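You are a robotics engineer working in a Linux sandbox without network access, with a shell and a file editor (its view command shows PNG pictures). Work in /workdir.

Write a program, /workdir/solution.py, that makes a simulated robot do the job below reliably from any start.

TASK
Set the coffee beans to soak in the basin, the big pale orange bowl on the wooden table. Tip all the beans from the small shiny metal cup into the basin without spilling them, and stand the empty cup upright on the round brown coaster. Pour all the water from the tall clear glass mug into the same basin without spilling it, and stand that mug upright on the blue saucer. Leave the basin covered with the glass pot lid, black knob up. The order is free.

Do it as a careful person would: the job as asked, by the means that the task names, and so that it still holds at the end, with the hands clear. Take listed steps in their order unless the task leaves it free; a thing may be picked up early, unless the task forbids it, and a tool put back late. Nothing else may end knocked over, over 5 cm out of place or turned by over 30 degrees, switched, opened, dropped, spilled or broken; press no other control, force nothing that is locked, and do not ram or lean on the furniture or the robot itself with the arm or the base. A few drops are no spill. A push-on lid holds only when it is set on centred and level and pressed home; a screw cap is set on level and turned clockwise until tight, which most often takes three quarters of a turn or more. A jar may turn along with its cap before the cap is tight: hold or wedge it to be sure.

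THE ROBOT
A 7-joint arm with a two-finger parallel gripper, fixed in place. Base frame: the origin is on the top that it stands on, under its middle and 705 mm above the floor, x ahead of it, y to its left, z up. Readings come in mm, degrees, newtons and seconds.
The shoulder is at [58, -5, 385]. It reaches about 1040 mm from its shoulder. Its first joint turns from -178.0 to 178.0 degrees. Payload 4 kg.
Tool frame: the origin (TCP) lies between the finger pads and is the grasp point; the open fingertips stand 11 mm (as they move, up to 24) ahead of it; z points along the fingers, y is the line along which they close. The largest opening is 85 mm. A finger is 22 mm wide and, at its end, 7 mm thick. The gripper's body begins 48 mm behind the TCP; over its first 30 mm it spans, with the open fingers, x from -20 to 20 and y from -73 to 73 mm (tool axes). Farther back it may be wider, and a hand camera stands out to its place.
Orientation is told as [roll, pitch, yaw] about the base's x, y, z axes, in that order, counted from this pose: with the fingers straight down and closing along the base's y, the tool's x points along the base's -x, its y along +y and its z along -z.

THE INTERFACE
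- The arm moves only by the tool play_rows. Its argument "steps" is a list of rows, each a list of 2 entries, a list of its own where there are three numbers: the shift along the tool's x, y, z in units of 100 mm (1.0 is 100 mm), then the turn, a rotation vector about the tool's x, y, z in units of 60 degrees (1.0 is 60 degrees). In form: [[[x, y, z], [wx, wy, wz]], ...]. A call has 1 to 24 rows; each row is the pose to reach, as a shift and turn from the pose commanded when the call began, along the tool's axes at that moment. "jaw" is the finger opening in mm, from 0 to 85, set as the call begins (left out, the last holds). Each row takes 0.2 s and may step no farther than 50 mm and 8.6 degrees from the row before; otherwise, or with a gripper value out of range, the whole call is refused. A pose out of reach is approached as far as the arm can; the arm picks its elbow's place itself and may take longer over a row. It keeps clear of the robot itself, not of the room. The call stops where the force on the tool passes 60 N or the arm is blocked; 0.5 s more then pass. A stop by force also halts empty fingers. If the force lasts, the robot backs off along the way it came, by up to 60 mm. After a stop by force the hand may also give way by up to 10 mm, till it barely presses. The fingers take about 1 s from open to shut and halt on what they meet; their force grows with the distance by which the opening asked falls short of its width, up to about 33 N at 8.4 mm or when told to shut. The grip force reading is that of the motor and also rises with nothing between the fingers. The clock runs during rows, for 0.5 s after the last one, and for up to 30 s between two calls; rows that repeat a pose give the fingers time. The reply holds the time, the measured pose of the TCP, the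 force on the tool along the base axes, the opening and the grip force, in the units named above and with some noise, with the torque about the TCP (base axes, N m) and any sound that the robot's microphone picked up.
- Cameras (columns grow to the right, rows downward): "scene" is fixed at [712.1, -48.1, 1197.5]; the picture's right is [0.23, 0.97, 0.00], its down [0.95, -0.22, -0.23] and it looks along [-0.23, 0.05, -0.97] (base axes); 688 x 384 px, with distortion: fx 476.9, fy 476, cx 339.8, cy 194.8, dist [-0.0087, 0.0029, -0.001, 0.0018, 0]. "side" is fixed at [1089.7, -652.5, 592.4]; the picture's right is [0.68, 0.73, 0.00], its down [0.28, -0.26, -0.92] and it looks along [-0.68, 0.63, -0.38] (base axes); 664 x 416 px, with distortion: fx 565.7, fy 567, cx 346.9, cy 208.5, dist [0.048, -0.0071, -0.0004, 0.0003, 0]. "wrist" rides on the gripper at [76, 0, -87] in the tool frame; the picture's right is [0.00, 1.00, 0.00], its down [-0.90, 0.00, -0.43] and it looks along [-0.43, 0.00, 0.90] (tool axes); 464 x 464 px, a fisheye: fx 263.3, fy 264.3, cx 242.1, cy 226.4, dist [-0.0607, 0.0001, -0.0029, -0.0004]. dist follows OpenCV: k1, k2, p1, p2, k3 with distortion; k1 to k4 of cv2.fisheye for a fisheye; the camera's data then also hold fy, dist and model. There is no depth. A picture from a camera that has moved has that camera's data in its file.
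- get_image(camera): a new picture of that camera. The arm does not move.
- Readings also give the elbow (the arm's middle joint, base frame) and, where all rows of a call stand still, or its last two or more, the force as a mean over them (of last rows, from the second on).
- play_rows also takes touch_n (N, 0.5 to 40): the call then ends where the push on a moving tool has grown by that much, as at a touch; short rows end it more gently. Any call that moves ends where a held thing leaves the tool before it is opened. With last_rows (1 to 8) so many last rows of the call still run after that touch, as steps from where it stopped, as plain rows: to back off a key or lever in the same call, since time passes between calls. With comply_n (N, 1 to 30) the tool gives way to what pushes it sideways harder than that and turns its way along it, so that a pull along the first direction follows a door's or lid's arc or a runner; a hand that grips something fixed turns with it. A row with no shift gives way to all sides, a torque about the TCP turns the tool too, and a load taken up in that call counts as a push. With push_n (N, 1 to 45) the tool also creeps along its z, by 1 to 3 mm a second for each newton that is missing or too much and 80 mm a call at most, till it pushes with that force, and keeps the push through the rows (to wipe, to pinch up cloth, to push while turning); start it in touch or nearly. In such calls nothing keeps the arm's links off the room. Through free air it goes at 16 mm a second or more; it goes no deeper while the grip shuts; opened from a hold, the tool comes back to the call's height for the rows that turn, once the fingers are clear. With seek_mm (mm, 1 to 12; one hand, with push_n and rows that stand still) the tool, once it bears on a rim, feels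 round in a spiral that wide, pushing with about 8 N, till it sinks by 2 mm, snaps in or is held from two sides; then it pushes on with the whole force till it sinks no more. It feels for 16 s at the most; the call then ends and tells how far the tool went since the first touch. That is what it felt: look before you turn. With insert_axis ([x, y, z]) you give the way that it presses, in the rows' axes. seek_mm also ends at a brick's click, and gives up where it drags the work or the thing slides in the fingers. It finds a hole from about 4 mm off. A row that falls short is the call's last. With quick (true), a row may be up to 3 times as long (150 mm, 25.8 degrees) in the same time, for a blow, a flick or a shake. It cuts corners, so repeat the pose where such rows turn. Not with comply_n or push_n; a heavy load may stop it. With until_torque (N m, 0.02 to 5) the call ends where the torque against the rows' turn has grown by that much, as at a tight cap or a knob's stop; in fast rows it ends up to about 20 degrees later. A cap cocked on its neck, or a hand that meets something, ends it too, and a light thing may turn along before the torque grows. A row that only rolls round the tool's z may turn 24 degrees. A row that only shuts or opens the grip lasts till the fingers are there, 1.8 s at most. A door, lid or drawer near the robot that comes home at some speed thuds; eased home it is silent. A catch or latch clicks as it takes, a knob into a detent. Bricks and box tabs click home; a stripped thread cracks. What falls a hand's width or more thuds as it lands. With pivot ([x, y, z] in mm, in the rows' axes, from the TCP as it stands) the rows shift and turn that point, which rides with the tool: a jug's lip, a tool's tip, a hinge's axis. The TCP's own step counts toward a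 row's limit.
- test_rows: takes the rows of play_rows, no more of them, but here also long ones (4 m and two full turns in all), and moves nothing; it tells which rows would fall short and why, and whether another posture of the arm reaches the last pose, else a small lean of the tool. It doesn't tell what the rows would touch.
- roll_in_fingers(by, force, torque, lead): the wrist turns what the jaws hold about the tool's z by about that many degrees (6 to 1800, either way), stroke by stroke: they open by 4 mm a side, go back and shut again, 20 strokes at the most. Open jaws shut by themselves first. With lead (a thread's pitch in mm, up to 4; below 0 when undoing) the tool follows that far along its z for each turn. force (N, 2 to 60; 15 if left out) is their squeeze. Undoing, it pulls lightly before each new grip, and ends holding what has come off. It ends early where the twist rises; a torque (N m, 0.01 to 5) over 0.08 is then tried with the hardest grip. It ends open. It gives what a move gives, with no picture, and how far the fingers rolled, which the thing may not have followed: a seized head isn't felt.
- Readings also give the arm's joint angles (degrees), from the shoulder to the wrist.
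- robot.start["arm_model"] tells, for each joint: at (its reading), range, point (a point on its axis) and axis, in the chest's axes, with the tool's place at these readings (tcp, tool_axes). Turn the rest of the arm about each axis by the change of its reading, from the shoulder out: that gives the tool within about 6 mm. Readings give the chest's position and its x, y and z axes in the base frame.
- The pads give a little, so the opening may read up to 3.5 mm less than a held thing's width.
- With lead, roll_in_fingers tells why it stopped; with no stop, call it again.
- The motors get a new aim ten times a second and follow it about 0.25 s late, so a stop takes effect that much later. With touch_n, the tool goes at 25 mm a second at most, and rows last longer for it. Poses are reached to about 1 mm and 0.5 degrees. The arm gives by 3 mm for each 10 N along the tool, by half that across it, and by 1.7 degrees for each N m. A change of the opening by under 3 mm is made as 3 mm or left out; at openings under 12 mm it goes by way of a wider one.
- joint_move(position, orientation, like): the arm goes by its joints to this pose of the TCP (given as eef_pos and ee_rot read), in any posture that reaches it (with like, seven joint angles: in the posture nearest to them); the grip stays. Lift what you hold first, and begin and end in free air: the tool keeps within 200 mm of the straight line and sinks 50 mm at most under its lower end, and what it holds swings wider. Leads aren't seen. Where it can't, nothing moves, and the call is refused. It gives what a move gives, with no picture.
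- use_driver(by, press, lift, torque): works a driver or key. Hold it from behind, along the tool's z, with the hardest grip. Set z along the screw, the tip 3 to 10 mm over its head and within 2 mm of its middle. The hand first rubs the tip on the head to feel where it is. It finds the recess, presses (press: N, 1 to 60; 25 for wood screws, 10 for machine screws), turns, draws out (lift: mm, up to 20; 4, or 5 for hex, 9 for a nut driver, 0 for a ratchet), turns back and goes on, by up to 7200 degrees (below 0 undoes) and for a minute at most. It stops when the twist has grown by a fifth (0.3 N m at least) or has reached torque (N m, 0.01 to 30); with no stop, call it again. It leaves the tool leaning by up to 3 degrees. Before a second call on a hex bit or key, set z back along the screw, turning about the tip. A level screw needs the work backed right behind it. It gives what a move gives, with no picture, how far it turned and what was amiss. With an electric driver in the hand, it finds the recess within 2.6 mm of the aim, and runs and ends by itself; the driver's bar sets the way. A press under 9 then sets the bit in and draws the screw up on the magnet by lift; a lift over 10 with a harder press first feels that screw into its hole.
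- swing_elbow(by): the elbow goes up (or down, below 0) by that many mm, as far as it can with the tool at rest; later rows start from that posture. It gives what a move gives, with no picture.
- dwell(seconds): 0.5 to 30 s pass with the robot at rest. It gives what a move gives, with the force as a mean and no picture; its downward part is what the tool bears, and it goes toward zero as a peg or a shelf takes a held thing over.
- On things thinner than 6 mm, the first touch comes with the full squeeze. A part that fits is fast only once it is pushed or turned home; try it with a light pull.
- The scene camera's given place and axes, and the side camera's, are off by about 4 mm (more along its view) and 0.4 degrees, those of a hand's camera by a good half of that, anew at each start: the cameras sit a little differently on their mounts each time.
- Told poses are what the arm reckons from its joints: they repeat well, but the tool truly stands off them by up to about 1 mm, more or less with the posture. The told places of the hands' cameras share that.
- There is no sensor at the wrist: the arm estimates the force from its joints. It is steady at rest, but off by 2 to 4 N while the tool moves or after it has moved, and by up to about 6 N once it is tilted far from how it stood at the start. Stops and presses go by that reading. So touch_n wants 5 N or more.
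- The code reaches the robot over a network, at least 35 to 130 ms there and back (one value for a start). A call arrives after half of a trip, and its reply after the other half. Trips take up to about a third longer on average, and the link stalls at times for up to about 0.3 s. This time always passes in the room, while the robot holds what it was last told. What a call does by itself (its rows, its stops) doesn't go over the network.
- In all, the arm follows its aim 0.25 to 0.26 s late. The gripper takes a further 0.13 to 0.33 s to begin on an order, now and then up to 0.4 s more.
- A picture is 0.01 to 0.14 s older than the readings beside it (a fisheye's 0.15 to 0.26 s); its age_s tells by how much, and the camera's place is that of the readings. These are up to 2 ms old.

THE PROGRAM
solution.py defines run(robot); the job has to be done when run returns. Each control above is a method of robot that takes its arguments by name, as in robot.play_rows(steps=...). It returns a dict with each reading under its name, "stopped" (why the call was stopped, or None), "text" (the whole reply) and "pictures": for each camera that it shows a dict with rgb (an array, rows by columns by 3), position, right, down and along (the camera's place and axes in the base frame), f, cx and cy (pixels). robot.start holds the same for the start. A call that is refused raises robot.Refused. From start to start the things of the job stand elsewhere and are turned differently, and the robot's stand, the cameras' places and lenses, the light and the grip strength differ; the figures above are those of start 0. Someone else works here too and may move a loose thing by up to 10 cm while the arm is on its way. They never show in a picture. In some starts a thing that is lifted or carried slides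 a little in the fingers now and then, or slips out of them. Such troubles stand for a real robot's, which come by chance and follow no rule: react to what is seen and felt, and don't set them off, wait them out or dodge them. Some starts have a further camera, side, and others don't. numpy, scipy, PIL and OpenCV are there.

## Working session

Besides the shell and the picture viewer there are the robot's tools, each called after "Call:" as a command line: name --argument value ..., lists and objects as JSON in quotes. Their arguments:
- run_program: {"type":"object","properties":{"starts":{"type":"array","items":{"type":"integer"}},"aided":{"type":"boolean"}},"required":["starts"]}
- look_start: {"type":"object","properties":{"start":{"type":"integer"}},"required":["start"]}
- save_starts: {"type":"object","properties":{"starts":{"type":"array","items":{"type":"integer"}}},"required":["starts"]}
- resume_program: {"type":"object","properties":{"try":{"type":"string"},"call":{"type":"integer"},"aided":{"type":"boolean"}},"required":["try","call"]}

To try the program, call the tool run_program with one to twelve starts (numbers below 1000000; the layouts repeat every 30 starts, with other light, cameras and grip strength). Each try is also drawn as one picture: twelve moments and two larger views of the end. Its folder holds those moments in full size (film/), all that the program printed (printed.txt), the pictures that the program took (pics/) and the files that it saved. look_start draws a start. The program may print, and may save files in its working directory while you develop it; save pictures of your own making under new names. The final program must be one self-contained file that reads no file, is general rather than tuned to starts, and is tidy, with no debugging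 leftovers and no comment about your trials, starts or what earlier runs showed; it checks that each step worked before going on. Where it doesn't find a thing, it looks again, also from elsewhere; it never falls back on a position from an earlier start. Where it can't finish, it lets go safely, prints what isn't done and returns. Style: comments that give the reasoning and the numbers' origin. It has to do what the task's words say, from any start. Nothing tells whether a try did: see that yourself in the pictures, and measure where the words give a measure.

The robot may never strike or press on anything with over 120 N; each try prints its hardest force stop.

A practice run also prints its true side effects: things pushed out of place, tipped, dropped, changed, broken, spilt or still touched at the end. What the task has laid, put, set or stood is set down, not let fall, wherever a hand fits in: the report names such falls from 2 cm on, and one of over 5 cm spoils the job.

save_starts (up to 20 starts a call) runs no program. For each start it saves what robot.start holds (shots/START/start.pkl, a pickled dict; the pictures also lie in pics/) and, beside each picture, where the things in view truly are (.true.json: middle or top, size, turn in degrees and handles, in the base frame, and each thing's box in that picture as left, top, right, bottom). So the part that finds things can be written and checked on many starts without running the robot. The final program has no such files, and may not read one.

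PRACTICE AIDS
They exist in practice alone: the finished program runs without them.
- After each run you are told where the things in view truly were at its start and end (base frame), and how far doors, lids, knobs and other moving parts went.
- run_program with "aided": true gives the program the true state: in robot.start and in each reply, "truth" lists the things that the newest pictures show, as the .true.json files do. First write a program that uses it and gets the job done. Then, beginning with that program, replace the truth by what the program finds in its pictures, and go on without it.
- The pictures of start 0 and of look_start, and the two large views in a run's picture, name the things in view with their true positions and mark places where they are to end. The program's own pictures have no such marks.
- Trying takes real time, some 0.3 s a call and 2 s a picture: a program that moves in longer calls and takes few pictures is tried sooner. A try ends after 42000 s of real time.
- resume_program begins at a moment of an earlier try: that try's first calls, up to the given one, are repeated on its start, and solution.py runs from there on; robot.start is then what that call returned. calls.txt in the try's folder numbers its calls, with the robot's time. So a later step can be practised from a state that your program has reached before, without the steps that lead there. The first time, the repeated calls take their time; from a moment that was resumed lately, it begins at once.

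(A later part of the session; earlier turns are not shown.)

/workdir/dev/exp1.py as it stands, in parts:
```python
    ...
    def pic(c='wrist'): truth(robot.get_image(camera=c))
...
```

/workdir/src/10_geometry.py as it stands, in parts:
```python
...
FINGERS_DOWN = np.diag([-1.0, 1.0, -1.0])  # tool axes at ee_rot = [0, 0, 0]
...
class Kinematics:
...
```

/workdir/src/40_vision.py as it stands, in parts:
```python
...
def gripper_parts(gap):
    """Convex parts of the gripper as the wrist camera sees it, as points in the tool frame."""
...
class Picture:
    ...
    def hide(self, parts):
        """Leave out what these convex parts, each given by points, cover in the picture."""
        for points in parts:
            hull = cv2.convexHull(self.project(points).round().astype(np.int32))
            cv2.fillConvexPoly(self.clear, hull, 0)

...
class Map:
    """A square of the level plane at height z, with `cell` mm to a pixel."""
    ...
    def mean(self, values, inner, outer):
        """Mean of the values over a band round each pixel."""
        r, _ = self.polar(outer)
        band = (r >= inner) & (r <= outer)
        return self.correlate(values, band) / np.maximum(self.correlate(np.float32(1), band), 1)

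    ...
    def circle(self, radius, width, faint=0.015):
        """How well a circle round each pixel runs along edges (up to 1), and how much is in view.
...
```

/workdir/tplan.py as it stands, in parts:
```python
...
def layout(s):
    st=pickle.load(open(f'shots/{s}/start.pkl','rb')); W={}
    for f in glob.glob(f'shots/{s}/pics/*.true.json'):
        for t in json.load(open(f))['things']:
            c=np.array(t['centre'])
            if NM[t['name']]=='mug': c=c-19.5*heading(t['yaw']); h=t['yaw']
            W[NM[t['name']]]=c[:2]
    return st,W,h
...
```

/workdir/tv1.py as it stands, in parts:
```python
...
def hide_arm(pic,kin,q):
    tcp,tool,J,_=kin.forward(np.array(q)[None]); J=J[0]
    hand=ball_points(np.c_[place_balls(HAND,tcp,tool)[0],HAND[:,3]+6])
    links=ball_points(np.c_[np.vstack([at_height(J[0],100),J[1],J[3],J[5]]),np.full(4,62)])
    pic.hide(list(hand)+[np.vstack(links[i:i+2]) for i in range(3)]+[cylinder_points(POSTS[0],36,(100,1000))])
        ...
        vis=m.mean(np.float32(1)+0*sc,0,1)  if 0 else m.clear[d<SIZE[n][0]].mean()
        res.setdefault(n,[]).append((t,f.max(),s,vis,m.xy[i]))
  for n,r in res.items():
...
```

```bash
cd /workdir; sed -i 's/vis,m.xy\[i\]))/vis,m.xy[i].copy()))/' tv1.py; export OMP_NUM_THREADS=1; time (python3 tv1.py scene "range(100)" > o1.txt & python3 tv1.py wrist "range(100)" > o2.txt; wait); cat o1.txt o2.txt
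```

```text
basin visible 91 true pct [0.88, 0.9, 0.92, 0.93] false pct [0.7, 0.8, 0.89]
   low [(52, 0.93, 0.89), (69, 0.93, 0.85), (79, 0.93, 0.82), (37, 0.93, 0.82), (83, 0.93, 0.82), (7, 0.89, 0.77)] high false [(52, 0.89, [174.0, -363.0]), (69, 0.85, [126.0, 699.0]), (37, 0.82, [144.0, -348.0])]
cup visible 92 true pct [0.9, 0.92, 0.94, 0.96] false pct [0.11, 0.25, 0.5]
   low [(88, 0.97, 0.5), (65, 0.92, 0.35), (47, 0.91, 0.31), (77, 0.92, 0.31), (44, 0.95, 0.34), (69, 0.93, 0.3)] high false [(88, 0.5, [60.0, 369.0]), (65, 0.35, [360.0, -147.0]), (44, 0.34, [198.0, 657.0])]
coaster visible 94 true pct [0.76, 0.81, 0.85, 0.87] false pct [0.51, 0.61, 0.72]
   low [(24, 0.79, 0.72), (19, 0.88, 0.69), (84, 0.85, 0.65), (26, 0.8, 0.58), (43, 0.91, 0.68), (68, 0.84, 0.61)] high false [(24, 0.72, [-45.0, 465.0]), (19, 0.69, [303.0, -558.0]), (43, 0.68, [396.0, -660.0])]
mug visible 99 true pct [0.3, 0.43, 0.57, 0.63] false pct [0.47, 0.64, 0.71]
   low [(4, 0.39, 0.65), (48, 0.39, 0.64), (60, 0.3, 0.48), (18, 0.43, 0.6), (85, 0.49, 0.59), (12, 0.59, 0.67)] high false [(80, 0.71, [468.0, -339.0]), (53, 0.7, [423.0, -375.0]), (12, 0.67, [381.0, -327.0])]
saucer visible 95 true pct [0.9, 0.95, 0.97, 0.98] false pct [0.18, 0.36, 0.48]
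   low [(34, 0.99, 0.48), (33, 0.98, 0.46), (56, 0.98, 0.43), (31, 0.97, 0.39), (92, 0.96, 0.37), (90, 0.97, 0.39)] high false [(34, 0.48, [30.0, -69.0]), (33, 0.46, [180.0, -672.0]), (56, 0.43, [54.0, -219.0])]
lid visible 70 true pct [0.79, 0.82, 0.84, 0.87] false pct [0.3, 0.37, 0.43]
   low [(76, 0.82, 0.38), (89, 0.87, 0.43), (57, 0.89, 0.43), (23, 0.83, 0.37), (35, 0.86, 0.39), (1, 0.82, 0.34)] high false [(57, 0.43, [-18.0, 579.0]), (89, 0.43, [-201.0, 438.0]), (70, 0.4, [-312.0, 648.0])]
basin visible 66 true pct [0.63, 0.73, 0.82, 0.86] false pct [0.82, 0.87, 0.89]
   low [(39, 0.63, 0.79), (15, 0.74, 0.85), (81, 0.73, 0.83), (49, 0.74, 0.83), (18, 0.78, 0.87), (2, 0.8, 0.88)] high false [(31, 0.89, [186.0, -264.0]), (90, 0.89, [345.0, 159.0]), (83, 0.88, [180.0, -309.0])]
cup visible 70 true pct [0.92, 0.93, 0.96, 0.96] false pct [0.07, 0.16, 0.6]
   low [(70, 0.97, 0.6), (28, 0.95, 0.25), (38, 0.96, 0.23), (81, 0.96, 0.22), (93, 0.97, 0.2), (4, 0.97, 0.17)] high false [(70, 0.6, [774.0, 540.0]), (20, 0.26, [264.0, -618.0]), (28, 0.25, [504.0, -582.0])]
coaster visible 73 true pct [0.4, 0.82, 0.86, 0.88] false pct [0.49, 0.61, 0.84]
   low [(19, 0.4, 0.49), (3, 0.86, 0.82), (52, 0.92, 0.84), (43, 0.58, 0.49), (45, 0.91, 0.81), (46, 0.93, 0.83)] high false [(52, 0.84, [225.0, 279.0]), (46, 0.83, [219.0, 324.0]), (3, 0.82, [225.0, 273.0])]
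mug visible 34 true pct [0.34, 0.38, 0.45, 0.46] false pct [0.41, 0.53, 0.68]
   low [(66, 0.39, 0.49), (42, 0.45, 0.53), (34, 0.34, 0.41), (74, 0.46, 0.52), (9, 0.45, 0.49), (47, 0.39, 0.41)] high false [(5, 0.68, [699.0, 315.0]), (29, 0.64, [696.0, 300.0]), (41, 0.63, [663.0, 264.0])]
saucer visible 56 true pct [0.76, 0.91, 0.94, 0.97] false pct [0.14, 0.38, 0.65]
   low [(0, 0.98, 0.62), (85, 0.91, 0.47), (30, 0.97, 0.4), (35, 0.95, 0.38), (65, 0.93, 0.36), (98, 0.96, 0.38)] high false [(89, 0.65, [798.0, 375.0]), (0, 0.62, [558.0, -951.0]), (68, 0.57, [846.0, 480.0])]
lid visible 65 true pct [0.76, 0.81, 0.85, 0.87] false pct [0.23, 0.31, 0.42]
   low [(62, 0.86, 0.42), (4, 0.84, 0.34), (88, 0.89, 0.39), (52, 0.84, 0.32), (61, 0.86, 0.34), (76, 0.87, 0.35)] high false [(62, 0.42, [789.0, 645.0]), (88, 0.39, [330.0, 27.0]), (56, 0.38, [693.0, 183.0])]
real	3m56.901s
user	7m29.942s
sys	0m14.269s
```

```bash
cd /workdir; cat > tv0.py <<'E'
from tv1 import *
np.set_printoptions(precision=3)
for cam in ('scene','wrist'):
  for n,z,r,a,b in [('coaster',5,47.5,0,40),('basin',85,93,68,86)]:
    col=[]
    for s in range(0,100):
        st,W,h=layout(s); pic=Picture(st['pictures'][cam]);kin=Kinematics(st)
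        if cam=='scene': hide_arm(pic,kin,st['joint angles'])
        else: pic.hide([np.array(st['eef_pos'])+p@FINGERS_DOWN for p in gripper_parts(85)])
        m=Map(pic,W[n],160,z,3); d=np.linalg.norm(m.xy-W[n],axis=-1)
        if m.clear[d<r].mean()<.9: continue
        sc=np.where(d<30,m.circle(r,1.2)[0],-1); i=np.unravel_index(sc.argmax(),sc.shape)
        f=[m.log.mean(-1),m.log[...,2]-m.log[...,0],m.log[...,1]-(m.log[...,0]+m.log[...,2])/2]
        I=[m.mean(x,a,b)[i] for x in f]
        col.append(I+[u-m.mean(x,r+6,r+22)[i] for u,x in zip(I,f)]+[np.sqrt(max(m.mean((x-u)**2,a,b)[i],0)) for u,x in zip(I,f)])
    print(cam,n,'L B G dL dB dG sL sB sG');print(np.percentile(col,[0,5,50,95,100],axis=0))
E
OMP_NUM_THREADS=1 python3 tv0.py
```

```text
scene coaster L B G dL dB dG sL sB sG
[[ 4.596 -0.637 -0.07  -0.548 -0.203 -0.082  0.019  0.019  0.005]
 [ 4.653 -0.61  -0.062 -0.361 -0.012 -0.078  0.023  0.021  0.005]
 [ 4.788 -0.551 -0.049 -0.272  0.095 -0.057  0.03   0.023  0.007]
 [ 4.935 -0.484 -0.035 -0.223  0.142 -0.039  0.04   0.027  0.012]
 [ 5.02  -0.462 -0.028 -0.107  0.148 -0.032  0.052  0.029  0.014]]
scene basin L B G dL dB dG sL sB sG
[[ 4.932 -0.621 -0.072 -0.051 -0.037 -0.069  0.094  0.056  0.012]
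 [ 4.993 -0.569 -0.065 -0.001  0.026 -0.064  0.123  0.069  0.015]
 [ 5.109 -0.521 -0.05   0.055  0.094 -0.051  0.16   0.09   0.021]
 [ 5.227 -0.438 -0.032  0.161  0.159 -0.036  0.193  0.12   0.027]
 [ 5.3   -0.415 -0.029  0.219  0.187 -0.03   0.206  0.16   0.044]]
wrist coaster L B G dL dB dG sL sB sG
[[ 4.61  -0.627 -0.062 -0.563 -0.263 -0.088  0.02   0.021  0.005]
 [ 4.743 -0.608 -0.058 -0.37  -0.079 -0.085  0.022  0.021  0.005]
 [ 4.889 -0.559 -0.046 -0.266  0.06  -0.067  0.031  0.024  0.008]
 [ 4.988 -0.494 -0.029 -0.185  0.132 -0.044  0.042  0.028  0.012]
 [ 5.019 -0.45  -0.018 -0.034  0.152 -0.042  0.06   0.068  0.013]]
wrist basin L B G dL dB dG sL sB sG
[[ 4.943 -0.561 -0.067 -0.089 -0.061 -0.062  0.074  0.058  0.009]
 [ 5.072 -0.535 -0.055 -0.039 -0.037 -0.058  0.077  0.066  0.011]
 [ 5.189 -0.479 -0.037  0.025  0.021 -0.041  0.124  0.098  0.017]
 [ 5.296 -0.405 -0.022  0.238  0.097 -0.016  0.169  0.126  0.024]
 [ 5.344 -0.306 -0.01   0.299  0.119 -0.009  0.174  0.16   0.028]]
```

```bash
cd /workdir; ls -la . src dev runs; wc -l src/*.py dev/*.py; cat src/10_geometry.py
```

```text
.:
total 112
drwxr-xr-x   9 agent agent  4096 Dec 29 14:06 .
drwxr-xr-x  22 root  root   4096 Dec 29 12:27 ..
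drwxr-xr-x   3 agent agent  4096 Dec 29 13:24 dev
-rw-r--r--   1 agent agent   852 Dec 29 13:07 kin0.py
-rw-r--r--   1 agent agent   967 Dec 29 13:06 m2.py
-rw-r--r--   1 agent agent   672 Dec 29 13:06 mont.py
-rw-r--r--   1 agent agent  1739 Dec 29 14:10 o1.txt
-rw-r--r--   1 agent agent  1736 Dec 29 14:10 o2.txt
drwxr-xr-x   2 agent agent  4096 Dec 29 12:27 pics
drwxr-xr-x   6 agent agent  4096 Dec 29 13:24 runs
drwxr-xr-x 102 agent agent  4096 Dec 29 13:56 shots
-rw-r--r--   1 agent agent   549 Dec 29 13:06 show.py
-rw-r--r--   1 agent agent 31027 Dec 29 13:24 solution.py
drwxr-xr-x   2 agent agent  4096 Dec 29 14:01 src
drwxr-xr-x   3 agent agent  4096 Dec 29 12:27 start0
-rw-r--r--   1 agent agent   480 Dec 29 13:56 t.py
-rw-r--r--   1 agent agent  1370 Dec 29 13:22 tplan.py
-rw-r--r--   1 agent agent   980 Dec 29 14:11 tv0.py
-rw-r--r--   1 agent agent  1690 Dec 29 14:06 tv1.py
drwxr-xr-x   2 agent agent  4096 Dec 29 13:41 v
-rw-r--r--   1 agent agent   572 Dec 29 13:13 vw.py

dev:
total 28
drwxr-xr-x 3 agent agent 4096 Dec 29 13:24 .
drwxr-xr-x 9 agent agent 4096 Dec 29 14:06 ..
drwxr-xr-x 2 agent agent 4096 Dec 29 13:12 __pycache__
-rw-r--r-- 1 agent agent 2429 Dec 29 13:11 base.py
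-rw-r--r-- 1 agent agent  947 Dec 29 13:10 cam.py
-rw-r--r-- 1 agent agent 2848 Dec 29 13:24 exp1.py
-rw-r--r-- 1 agent agent 1567 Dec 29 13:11 kin.py

runs:
total 24
drwxr-xr-x 6 agent agent 4096 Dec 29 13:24 .
drwxr-xr-x 9 agent agent 4096 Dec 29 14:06 ..
drwxr-xr-x 4 agent agent 4096 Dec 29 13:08 003_start0
drwxr-xr-x 4 agent agent 4096 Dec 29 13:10 004_start0
drwxr-xr-x 4 agent agent 4096 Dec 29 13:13 005_start2
drwxr-xr-x 4 agent agent 4096 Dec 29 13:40 006_start4

src:
total 52
drwxr-xr-x 2 agent agent  4096 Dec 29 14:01 .
drwxr-xr-x 9 agent agent  4096 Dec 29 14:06 ..
-rw-r--r-- 1 agent agent  7701 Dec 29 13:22 10_geometry.py
-rw-r--r-- 1 agent agent 14358 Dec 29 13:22 20_planner.py
-rw-r--r-- 1 agent agent  6120 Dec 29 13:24 30_arm.py
-rw-r--r-- 1 agent agent  7680 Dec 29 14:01 40_vision.py
-rw-r--r-- 1 agent agent  3455 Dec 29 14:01 45_things.py
  173 src/10_geometry.py
  260 src/20_planner.py
  136 src/30_arm.py
  151 src/40_vision.py
   72 src/45_things.py
   51 dev/base.py
   17 dev/cam.py
   47 dev/exp1.py
   28 dev/kin.py
  935 total
import itertools
from dataclasses import dataclass, replace

import cv2
import numpy as np
from scipy import ndimage, optimize
from scipy.spatial.transform import Rotation

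# ----------------------------------------------------------------------------------------------
# Geometry. Lengths are in mm and angles in degrees, in the base frame; the table top is z = 0.
# ----------------------------------------------------------------------------------------------

UP = np.array([0.0, 0.0, 1.0])
FINGERS_DOWN = np.diag([-1.0, 1.0, -1.0])  # tool axes at ee_rot = [0, 0, 0]

# Outer radius and height of each thing, measured from pictures. The mug is without its handle.
SIZE = {"basin": (94, 86), "cup": (31.5, 70), "coaster": (48, 6),
        "mug": (39, 150), "saucer": (75, 16), "lid": (107, 56)}
HANDLE_REACH, HANDLE_TOP = 78, 130  # the mug's handle: from the mug's axis, and over the table


def wrap(angle):
    return (np.asarray(angle, float) + 180) % 360 - 180


def heading(angle):
    """Level unit vector(s) at this azimuth."""
    a = np.radians(angle)
    return np.stack([np.cos(a), np.sin(a), np.zeros_like(a)], -1)


def azimuth(v):
    v = np.asarray(v, float)
    return np.degrees(np.arctan2(v[..., 1], v[..., 0]))


def turn(axis, angle):
    """Rotation matrices about unit axes; both arguments broadcast."""
    v = np.asarray(axis, float) * np.radians(angle)[..., None]
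    return Rotation.from_rotvec(v.reshape(-1, 3)).as_matrix().reshape(v.shape + (3,))


def rotvec(R):
    return Rotation.from_matrix(R.reshape(-1, 3, 3)).as_rotvec().reshape(R.shape[:-1])


def apply(R, v):
    return (R @ np.asarray(v, float)[..., None])[..., 0]


def at_height(xy, z):
    return np.array([xy[0], xy[1], z], float)


def hand_axes(az, dip):
    """Tool axes with the fingers pointing along azimuth az, dip below level, camera on top."""
    level = np.array([[0.0, 0, 1], [0, -1, 0], [1, 0, 0]])
    return turn(UP, az) @ turn([0, 1, 0], dip) @ level


class Path:
    """Tool poses p[..., step, 3] and R[..., step, 3, 3]; leading axes hold alternatives."""

    def __init__(self, p, R):
        p, R = np.asarray(p, float), np.asarray(R, float)
        shape = np.broadcast_shapes(p.shape[:-1], R.shape[:-2], (1,))
        self.p, self.R = np.broadcast_to(p, shape + (3,)), np.broadcast_to(R, shape + (3, 3))

    def __len__(self):
        return self.p.shape[-2]

    def __add__(self, other):
        lead = np.broadcast_shapes(self.p.shape[:-2], other.p.shape[:-2])
        p = [np.broadcast_to(a.p, lead + a.p.shape[-2:]) for a in (self, other)]
        R = [np.broadcast_to(a.R, lead + a.R.shape[-3:]) for a in (self, other)]
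        return Path(np.concatenate(p, -2), np.concatenate(R, -3))

    def __getitem__(self, steps):
        return Path(self.p[..., steps, :], self.R[..., steps, :, :])

    def pick(self, index):
        return Path(self.p[index], self.R[index])

    def at(self, s):
        """Poses at the fractional steps s."""
        i = np.clip(np.floor(s).astype(int), 0, len(self) - 2)
        a, b, f = self[i], self[i + 1], (s - i)[:, None]
        w = rotvec(b.R @ a.R.swapaxes(-1, -2)) * f
        return Path(a.p + (b.p - a.p) * f, turn(w, np.degrees(1)) @ a.R)

    def split(self, parts):
        return self.at(np.linspace(0, len(self) - 1, parts * (len(self) - 1) + 1))

    def extent(self):
        """Length and turn of each step."""
        w = rotvec(self[1:].R @ self[:-1].R.swapaxes(-1, -2))
        return (np.linalg.norm(np.diff(self.p, axis=-2), axis=-1),
                np.degrees(np.linalg.norm(w, axis=-1)))


# ----------------------------------------------------------------------------------------------
# The arm's kinematics, to foresee which grasps and pours it can follow to their end.
# ----------------------------------------------------------------------------------------------

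class Kinematics:
    def __init__(self, start):
        model = start["arm_model"]
        chest, axes = np.array(start["chest position"]), np.array(start["chest axes"])
        self.zero, self.limits = np.array(model["at"]), np.array(model["range"], float)
        self.points = chest + np.array(model["point"]) @ axes
        self.axes = np.array(model["axis"]) @ axes
        self.axes /= np.linalg.norm(self.axes, axis=1, keepdims=True)
        self.tcp = chest + np.array(model["tcp"]) @ axes
        self.tool = Rotation.from_matrix((np.array(model["tool_axes"]) @ axes).T).as_matrix()
        self.shoulder = at_height(self.points[0], self.points[1, 2])
        chain = np.array([self.points[1], self.points[3], self.points[5], self.tcp])
        self.upper, self.fore, self.hand = np.linalg.norm(np.diff(chain, axis=0), axis=1)

    def forward(self, q):
        """TCP, tool axes, and each joint's point and axis, for joint angles q[n, 7]."""
        R, t = np.tile(np.eye(3), (len(q), 1, 1)), np.zeros((len(q), 3))
        points, axes = np.empty((2, len(q), 7, 3))
        change = np.radians(q - self.zero)[..., None, None]
        for i in range(7):
            points[:, i], axes[:, i] = R @ self.points[i] + t, R @ self.axes[i]
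            K = np.cross(np.eye(3), self.axes[i])
            R = R @ (np.eye(3) + np.sin(change[:, i]) * K + (1 - np.cos(change[:, i])) * (K @ K))
            t = points[:, i] - R @ self.points[i]
        return R @ self.tcp + t, R @ self.tool, points, axes

    def step(self, q, p, R):
        """One least-squares step toward the poses, which is close to how the arm itself moves.

        Also gives the pose error before the step (a radian counts as 300 mm) and the joint
        motion that a unit of tool motion costs, which soars near a singular posture.
        """
        tcp, tool, points, axes = self.forward(q)
        Jt = np.concatenate([np.cross(axes, tcp[:, None] - points) / 300, axes], -1)
        error = np.concatenate([(p - tcp) / 300, rotvec(R @ tool.swapaxes(1, 2))], -1)
        G = np.linalg.inv(Jt.swapaxes(1, 2) @ Jt + 4e-4 * np.eye(6))
        q = q + np.clip(np.degrees(apply(Jt, apply(G, error))), -40, 40)
        return (np.clip(q, *self.limits.T), 300 * np.linalg.norm(error, axis=1),
                np.sqrt(np.trace(G, axis1=1, axis2=2)))

    def postures(self, p, R):
        """Elbow-up joint angles for poses p[n], R[n], and the index of the pose of each.

        The closed form for a spherical shoulder and wrist gives three leans of the elbow and
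        both bends of the wrist; a few steps then take up the small offsets between the links.
        """
        combos = list(itertools.product(range(len(p)), (-35, 0, 35), (1, -1)))
        index, lean, bend = np.array(combos).T
        p, R, y = p[index], R[index], [0, 1, 0]
        u = p - self.hand * R[:, :, 2] - self.shoulder
        d = np.linalg.norm(u, axis=1)
        u /= d[:, None]

        def corner(a, b, opposite):
            return np.degrees(np.arccos(np.clip((a**2 + b**2 - opposite**2) / (2 * a * b), -1, 1)))

        def zyz(M, sign):
            return (azimuth(M[:, :2, 2] * sign), azimuth(M[:, 2, :2] * sign * [-1, 1]),
                    np.ravel(sign) * np.degrees(np.arccos(np.clip(M[:, 2, 2], -1, 1))))

        q4 = 180 - corner(self.upper, self.fore, d)
        rise = np.degrees(np.arccos(u[:, 2])) - corner(self.upper, d, self.fore)
        upper = turn(u, lean) @ turn(UP, azimuth(u)) @ turn(y, rise)
        q1, q3, q2 = zyz(upper, np.where(rise < 0, -1, 1)[:, None])
        q5, q7, q6 = zyz((upper @ turn(y, q4)).swapaxes(1, 2) @ R @ turn(UP, 180), bend[:, None])
        q = np.clip(np.stack([q1, q2, -q3, q4, -q5, q6, -q7], 1), *self.limits.T)
        for _ in range(6):
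            q, error, _ = self.step(q, p, R)
        return q[error < 1], index[error < 1]
```

```bash
cd /workdir; cat src/20_planner.py src/30_arm.py
```

```text
# ----------------------------------------------------------------------------------------------
# Planning: many grasps, pours and set-downs are followed through with the kinematics, and the
# one that stays farthest from joint ends, singular postures and obstacles is taken.
# ----------------------------------------------------------------------------------------------

# Balls (x, y, z, radius; tool frame) that cover the open hand, measured from side pictures:
# fingers, linkage, palm, the box under it, the camera, the white module on top, the wrist.
HAND = np.array([(0, s * y, z, r) for s in (1, -1) for y, z, r in
                 ((48, 4, 14), (55, -25, 18), (55, -52, 23), (55, -78, 23))]
                + [(0, 0, -72, 30), (-34, 0, -102, 31), (82, 0, -97, 23), (54, 27, -150, 31),
                   (54, -27, -150, 31), (0, 0, -270, 50), (0, 0, -310, 65)]
                + [(0, 0, z, 42) for z in (-120, -155, -190, -230)], float)
CAMERA = np.array([76.0, 0, -87])  # the wrist camera in the tool frame
LINK_RADIUS = 55
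# The robot's own stand, measured from pictures: its plate, the camera pole and the arm's column.
PLATE_MIDDLE, PLATE_HALF, PLATE_TOP = np.array([22, 43]), np.array([112, 175]), 105
POSTS = [(-50, 165, 32, 1200), (60, 0, 55, 440)]
# Ground farther than this from every known thing may hold other things, up to about this high.
KNOWN_GROUND, CLUTTER_TOP = 170, 240
AZIMUTHS = np.arange(-180, 180, 15.0)
LIFT = 30  # a first small lift, from which a thing that slips out lands upright


@dataclass
class Grip:
    """How an upright vessel is held: fingers dipping by `dip`, the TCP `height` over its foot."""
    name: str
    dip: float
    height: float
    handle: float = None  # azimuth of the handle, from the direction of the fingers

    def tool(self, foot, axes):
        """Tool poses for poses of the vessel, whose x axis runs along the fingers."""
        return Path(foot + apply(axes, [0, 0, self.height]), axes @ hand_axes(0, self.dip))

    def upright(self, xy, az, heights):
        feet = np.array([at_height(xy, z) for z in heights])
        return self.tool(feet, turn(UP, np.asarray(az)[..., None]))

    def balls(self):
        """Balls that cover the held vessel's outline, in the tool frame."""
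        radius, top = SIZE[self.name]
        points = [(radius - 8) * heading(a) + [0, 0, z] for a in range(0, 360, 45)
                  for z in np.linspace(8, top - 8, 2 + top // 40)]
        if self.handle is not None:
            points += [(HANDLE_REACH - 8) * heading(self.handle) + [0, 0, z]
                       for z in (45, 70, 95, HANDLE_TOP - 8)]
        points = (np.array(points) - [0, 0, self.height]) @ hand_axes(0, self.dip)
        return np.column_stack([points, np.full(len(points), 10.0)])


def place_balls(balls, p, R):
    return p[..., None, :] + balls[:, :3] @ R.swapaxes(-1, -2)


def gap_to_post(points, x, y, radius, top):
    beside = np.hypot(points[..., 0] - x, points[..., 1] - y) - radius
    above = points[..., 2] - top
    return np.where((beside > 0) & (above > 0), np.hypot(beside, above), np.maximum(beside, above))


def shortfall(value, enough):
    """A cost of 0 where the value is enough, growing to 1 as it falls to zero."""
    return np.maximum(1 - value / enough, 0) ** 2


class Planner:
    def __init__(self, kinematics, where):
        self.kin = kinematics
        self.where = where  # name -> (x, y) of the things on the table, kept up by the caller

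    def posts(self, ignore):
        """The things as upright cylinders; the lid as its flat glass and its knob."""
        found = []
        for name, xy in self.where.items():
            if name in ignore:
                continue
            if name == "lid":
                found += [(*xy, SIZE[name][0], 28), (*xy, 20, SIZE[name][1])]
            else:
                found.append((*xy, *SIZE[name]))
            if name == "mug":
                found.append((*xy, HANDLE_REACH, HANDLE_TOP))
        return found

    def clearance(self, points, radii, ignore):
        """Least gap between the balls and the things on the table or the robot's stand."""
        outside = np.abs(points[..., :2] - PLATE_MIDDLE) - PLATE_HALF
        outside = np.concatenate([outside, points[..., 2:] - PLATE_TOP], -1)
        gap = np.linalg.norm(np.maximum(outside, 0), axis=-1)
        for post in POSTS + self.posts(ignore):
            gap = np.minimum(gap, gap_to_post(points, *post))
        return (gap - radii).min(-1)

    def posture_cost(self, q, ignore=(), load=None):
        """Cost of the postures q[n, 7]; infinite where one is at a joint's end or too near."""
        tcp, tool, joints, _ = self.kin.forward(q)
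        hand = place_balls(HAND, tcp, tool)
        fore = joints[:, 5:6] + (joints[:, 3:4] - joints[:, 5:6]) * np.linspace(0.2, 1, 5)[:, None]
        upper = joints[:, 3:4] + (joints[:, 1:2] - joints[:, 3:4]) * np.c_[[0.2, 0.4]]
        balls = np.concatenate([hand, fore, upper], 1)
        radii = np.concatenate([HAND[:, 3], np.full(7, LINK_RADIUS)])
        gap = np.minimum(self.clearance(balls, radii, ignore), (balls[..., 2] - radii).min(1) + 10)
        if load is not None:
            gap = np.minimum(gap, self.clearance(place_balls(load, tcp, tool), load[:, 3], ignore))
        known = np.array(list(self.where.values()) + [PLATE_MIDDLE * [1, -1]])
        astray = np.linalg.norm(balls[:, :, None, :2] - known, axis=-1).min(-1) + radii
        depth = np.minimum(astray - KNOWN_GROUND, CLUTTER_TOP - (balls[..., 2] - radii)).max(1)
        margin = np.minimum(q - self.kin.limits[:, 0], self.kin.limits[:, 1] - q).min(1)
        cost = (4 * shortfall(gap, 40) + 4 * shortfall(margin, 25)
                + (np.maximum(depth, 0) / 100) ** 2 + shortfall(joints[:, 3, 2] - 250, 250) * 4)
        return np.where((gap < 4) | (margin < 3), np.inf, cost)

    def follow(self, q, path, ignore=(), load=None):
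        """Follow path[n] from the postures q[n]: the postures at the end and the worst cost."""
        q, cost = q.copy(), np.zeros(len(q))
        p = np.broadcast_to(path.p, (len(q),) + path.p.shape[-2:])
        R = np.broadcast_to(path.R, (len(q),) + path.R.shape[-3:])
        for i in range(len(path)):
            live = np.flatnonzero(np.isfinite(cost))
            if not len(live):
                break
            now = q[live]
            for _ in range(3):
                now, error, effort = self.kin.step(now, p[live, i], R[live, i])
            here = self.posture_cost(now, ignore, load) + (effort / 8) ** 2
            q[live], cost[live] = now, np.maximum(cost[live], np.where(error > 3, np.inf, here))
        return q, cost

    def swing(self, start, end, steps=12):
        """Paths between poses that differ by a turn about the vertical, curving round the column."""
        f = np.linspace(0, 1, steps + 1)
        a, b = start.p - self.kin.shoulder, end.p - self.kin.shoulder
        sweep = wrap(azimuth(b) - azimuth(a))
        reach = np.hypot(a[..., 0], a[..., 1]) * (1 - f) + np.hypot(b[..., 0], b[..., 1]) * f
        height = a[..., 2] * (1 - f) + b[..., 2] * f
        p = reach[..., None] * heading(azimuth(a) + sweep * f) + height[..., None] * UP
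        yaw = sweep + wrap(azimuth(end.R[..., 1]) - azimuth(start.R[..., 1]) - sweep)
        return Path(self.kin.shoulder + p, turn(UP, yaw * f) @ start.R)

    def carry_height(self, name, start, end):
        """Height of a carried thing's foot that clears by 35 mm what stands along its way."""
        way = self.swing(Path(at_height(start, 0), np.eye(3)), Path(at_height(end, 0), np.eye(3)))
        reach = max(SIZE[name][0], HANDLE_REACH) + 30
        return 35 + max([SIZE["basin"][1]] + [
            top for x, y, radius, top in self.posts([name])
            if np.hypot(way.p[:, 0] - x, way.p[:, 1] - y).min() < radius + reach])

    # -- vessels -------------------------------------------------------------------------------

    @staticmethod
    def approach(grip, xy, az):
        """From the view down on the vessel, by way of a pose 85 mm short of it, to the grasp."""
        az = np.asarray(az)[..., None]
        grasp = grip.upright(xy, az[..., 0], [0])
        ready = Path(grasp.p - 85 * grasp.R[..., 2], grasp.R)
        # At a dip of 45 degrees the camera still sees straight down past the palm. The view is
        # from 20 mm short of the axis and 180 mm over the rim, with the fingers 50 mm above it.
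        axes = hand_axes(az, 45)
        view = Path(at_height(xy, SIZE[grip.name][1] + 180) - 20 * heading(az)
                    - apply(axes, CAMERA), axes)
        back = Path(ready.p * [1, 1, 0] + [0, 0, SIZE[grip.name][1] + 45], hand_axes(az, 35))
        return view + back + ready + grasp

    @staticmethod
    def pour(grip, basin, az, side, last_tilt):
        """Tip the vessel toward `side` of the fingers' direction az, with its lip over the basin.

        The lip stays 25 mm short of the basin's middle, as what leaves it flies on a little, and
        at each tilt it is as low as keeps vessel and hand 14 mm clear of the rim.
        """
        radius, top = SIZE[grip.name]
        tilts = np.linspace(0, last_tilt, 1 + int(last_tilt // 10))
        axes = turn(heading(side + 90), tilts)
        feet = -25 * heading(side) - apply(axes, radius * heading(side) + top * UP)
        local = grip.tool(feet, axes)
        balls = np.vstack([HAND, grip.balls()])
        points, room = place_balls(balls, local.p, local.R), balls[:, 3] + 14
        beside = np.maximum(np.hypot(points[..., 0], points[..., 1]) - SIZE["basin"][0], 0)
        over_rim = SIZE["basin"][1] + np.sqrt(np.maximum(room**2 - beside**2, 0))
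        lip = (np.where(beside < room, over_rim, room + 15) - points[..., 2]).max(1)
        yaw = turn(UP, np.asarray(az)[..., None])
        feet = at_height(basin, 0) + apply(yaw, feet + lip[:, None] * UP)
        return grip.tool(feet, yaw @ axes), tilts, lip

    def grasps(self, grips, azimuths, keep):
        """The best ways to reach and lift: (cost, grip, azimuth, first posture, last posture)."""
        found = []
        for grip, az in zip(grips, azimuths):
            if not len(az):
                continue
            xy = self.where[grip.name]
            path = self.approach(grip, xy, az) + grip.upright(xy, az, [LIFT])
            first, index = self.kin.postures(path.p[:, 0], path.R[:, 0])
            last, cost = self.follow(first, path.split(2).pick(index), [grip.name])
            found += [(cost[i], grip, az[index[i]], first[i], last[i])
                      for i in np.flatnonzero(np.isfinite(cost))]
        return sorted(found, key=lambda option: option[0])[:keep]

    def carry(self, grip, start, end):
        """From the pose `start` straight up, round the column, and down (or up) to `end`."""
        foot = self.carry_height(grip.name, start.p.reshape(-1, 3)[0], end.p.reshape(-1, 3)[0])
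        a, b = (Path(np.maximum(e.p, [-np.inf, -np.inf, foot + grip.height]), e.R)
                for e in (start, end))
        return (start + a).split(2)[:-1] + self.swing(a, b) + (b + end).split(2)[1:]

    def pours(self, grip, q, start, sides, last_tilt, keep):
        """The best ways to carry from the poses start[n] at postures q[n] and to pour.

        Each is (cost, n, azimuth, side, posture before tipping).
        """
        found = []
        for side in sides:
            if grip.handle is not None and abs(wrap(side - grip.handle)) < 60:
                continue  # the handle would hang under the stream
            tips, tilts, lip = self.pour(grip, self.where["basin"], AZIMUTHS, side, last_tilt)
            wrists = tips.p - self.kin.hand * tips.R[..., 2] - self.kin.shoulder
            usable = np.linalg.norm(wrists, axis=-1).max(1) < self.kin.upper + self.kin.fore
            if not usable.any():
                continue
            n, k = np.array(list(itertools.product(range(len(q)), np.flatnonzero(usable)))).T
            way = self.carry(grip, start.pick(n), tips[:1].pick(k))
            over, cost = self.follow(q[n], way, [grip.name], grip.balls())
            live = np.flatnonzero(np.isfinite(cost))
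            n, k, over, cost = n[live], k[live], over[live], cost[live]
            cost += self.follow(over, tips.pick(k), [grip.name, "basin"], grip.balls())[1]
            cost += (lip[tilts >= 70].mean() - 100) / 40  # the longer the fall, the more splash
            cost += way.extent()[1].sum(1)[live] / 300  # less turning on the way is calmer
            found += [(cost[i], n[i], AZIMUTHS[k[i]], side, over[i])
                      for i in np.flatnonzero(np.isfinite(cost))]
        return sorted(found, key=lambda option: option[0])[:keep]

    def set_downs(self, grip, q, start, target):
        """Cost of carrying from the pose `start` to the target, for each of the AZIMUTHS."""
        xy, top = self.where[target], SIZE[target][1]
        way = self.carry(grip, start, grip.upright(xy, AZIMUTHS, [top + LIFT]))
        ignore = [grip.name, target]
        over, cost = self.follow(np.tile(q, (len(AZIMUTHS), 1)), way, ignore, grip.balls())
        leave = self.approach(grip, xy, AZIMUTHS)[::-1]
        cost += self.follow(over, Path(leave.p + top * UP, leave.R).split(2), ignore)[1]
        return cost + way.extent()[1].sum(1) / 300

    def whole_pours(self, grips, azimuths, sides, last_tilt, target, handle=None):
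        """Grasps that go on to a pour and a set-down, best first: (cost, grip, azimuth, posture)."""
        found = []
        options = self.grasps(grips, azimuths, keep=24)
        for cost, grip, az, first, lifted in options:
            if handle is not None:
                grip = replace(grip, handle=float(wrap(handle - az)))
            start = grip.upright(self.where[grip.name], [az], [LIFT])
            if len(found) > 3 and cost > min(option[0] for option in found):
                break
            for more, _, az2, side, over in self.pours(grip, lifted[None], start, sides, last_tilt, 2):
                upright = self.pour(grip, self.where["basin"], az2, side, last_tilt)[0][:1]
                last = self.set_downs(grip, over, upright, target).min()
                if np.isfinite(last):
                    found.append((cost + more + last, grip, az, first, (cost, more, last, az2, side)))
        return sorted(found, key=lambda option: option[0])


# ----------------------------------------------------------------------------------------------
# Moving the arm.
# ----------------------------------------------------------------------------------------------

class Setback(Exception):
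    """A step did not work; the job looks afresh and tries it again."""


class Arm:
    ROW_TIME, MOST_ROWS = 0.2, 24

    def __init__(self, robot, planner):
        self.robot, self.planner, self.kin = robot, planner, planner.kin
        self.note(robot.start)

    def note(self, reply):
        self.reply = reply
        self.p, self.q = np.array(reply["eef_pos"], float), np.array(reply["joint angles"], float)
        roll_pitch_yaw = Rotation.from_euler("xyz", reply["ee_rot"], degrees=True)
        self.R = roll_pitch_yaw.as_matrix() @ FINGERS_DOWN
        self.gap = reply["finger_gap"]
        return reply["stopped"]

    @property
    def here(self):
        return Path(self.p, self.R)

    def shifted(self, by):
        return Path(self.p + by, self.R)

    def rows(self, path):
        """Poses as rows: shifts in units of 100 mm and turns in units of 60 degrees."""
        shifts = (path.p - self.p) @ self.R / 100
        turns = np.degrees(rotvec(self.R.T @ path.R)) / 60
        return np.stack([shifts, turns], 1).tolist()

    def move(self, path, speed=170, spin=30, **options):
        """Go through the poses at up to `speed` mm/s and `spin` deg/s; tells why it stopped, if so.

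        The arm rests between two calls, so each call eases in and out over two rows.
        """
        path = self.here + path
        length, angle = path.extent()
        clock = np.r_[0, np.cumsum(np.maximum(length / speed, angle / spin) + 1e-6)] / self.ROW_TIME
        calls = int(np.ceil(clock[-1] / (self.MOST_ROWS - 2)))
        count = int(np.ceil(clock[-1] / calls)) + 2
        pace = np.minimum(np.minimum(np.arange(count), np.arange(count)[::-1]) + 1, 3)
        for call in range(calls):
            times = (call + np.cumsum(pace) / pace.sum()) * clock[-1] / calls
            part = path.at(np.interp(times, clock, np.arange(len(path))))
            stopped = self.note(self.robot.play_rows(steps=self.rows(part), **options))
            if stopped:
                return stopped
        return None

    def go(self, path, **options):
        """A move that has to arrive."""
        stopped = self.move(path, **options)
        length, angle = (self.here + path[-1:]).extent()
        if stopped or length[0] > 8 or angle[0] > 4:
            raise Setback(f"a move fell short ({stopped or 'out of reach'})")

    def can_follow(self, path):
        """Ask the arm whether it could go through these poses, thinned out to one call's rows."""
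        steps = np.unique(np.linspace(0, len(path) - 1, self.MOST_ROWS).round().astype(int))
        try:
            reply = self.robot.test_rows(steps=self.rows(path[steps]))
        except self.robot.Refused:
            return False
        print('TEST', reply['text'])
        return "row" not in str(reply.get("would fall short", "")).replace("no row", "")

    def jaw(self, opening):
        """Set the fingers; seven rows at rest cover their delay and about 1 s of travel."""
        rest = [[[0, 0, 0], [0, 0, 0]]] * 7
        self.note(self.robot.play_rows(steps=rest, jaw=opening))
        return self.gap

    def rest(self, seconds):
        self.note(self.robot.dwell(seconds=seconds))

    def travel(self, goal, load=None, ignore=()):
        """Go to the posture `goal` by the joints, directly if that is clear, else over the top."""
        def raised(q):  # upper arm nearer upright, which lifts the hand and draws it in
            return q * [1, 0.3, 1, 0.85, 1, 1, 1]

        def lifted(q, height):
            p, R = self.kin.forward(q[None])[:2]
            p = p + max(height - p[0, 2], 0) * UP
            for _ in range(6):
                q = self.kin.step(q.reshape(1, 7), p, R)[0][0]
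            return q

        def middle(a, b):  # elbow over the shoulder, hand half way out
            return np.array([(a[0] + b[0]) / 2, 10, 0, 85, (a[4] + b[4]) / 2,
                             (a[5] + b[5]) / 2, (a[6] + b[6]) / 2])

        a, b = lifted(self.q, 380), lifted(goal, 380)
        routes = [[], [a], [b], [a, b], [raised(self.q), raised(goal)], [a, middle(a, b), b],
                  [a, raised(a), raised(b), b]]
        best = (np.inf, None)
        for stops in routes:
            corners = [self.q] + stops + [goal]
            q = np.vstack([np.linspace(u, v, 16) for u, v in zip(corners, corners[1:])])
            tcp = self.kin.forward(q)[0]
            cost = self.planner.posture_cost(q[1:], ignore, load).max() + 0.3 * len(stops)
            cost += max(min(tcp[0, 2], tcp[-1, 2], 280) - tcp[:, 2].min(), 0) / 10
            if cost < best[0]:
                best = (cost, corners)
        if best[1] is None:
            raise Setback("no clear way to the next posture")
        for u, v in zip(best[1], best[1][1:]):
            self.joint_leg(u, v)

    def joint_leg(self, start, goal):
        """joint_move allows a bow of 200 mm and a sag of 50, so wide swings are halved."""
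        if np.abs(goal - start).max() < 1:
            return
        tcp, tool = self.kin.forward(np.linspace(start, goal, 12))[:2]
        bow = np.linalg.norm(tcp - np.linspace(tcp[0], tcp[-1], 12), axis=1).max()
        if bow < 130 and tcp[:, 2].min() > min(tcp[0, 2], tcp[-1, 2]) - 30:
            angles = Rotation.from_matrix(tool[-1] @ FINGERS_DOWN).as_euler("xyz", degrees=True)
            try:
                stopped = self.note(self.robot.joint_move(
                    position=tcp[-1].tolist(), orientation=angles.tolist(), like=goal.tolist()))
            except self.robot.Refused as refusal:
                if np.abs(goal - start).max() < 40:
                    raise Setback(f"the arm refused a move ({refusal})")
            else:
                if stopped:
                    raise Setback(f"a move fell short ({stopped})")
                return
        self.joint_leg(start, (start + goal) / 2)
        self.joint_leg((start + goal) / 2, goal)
```

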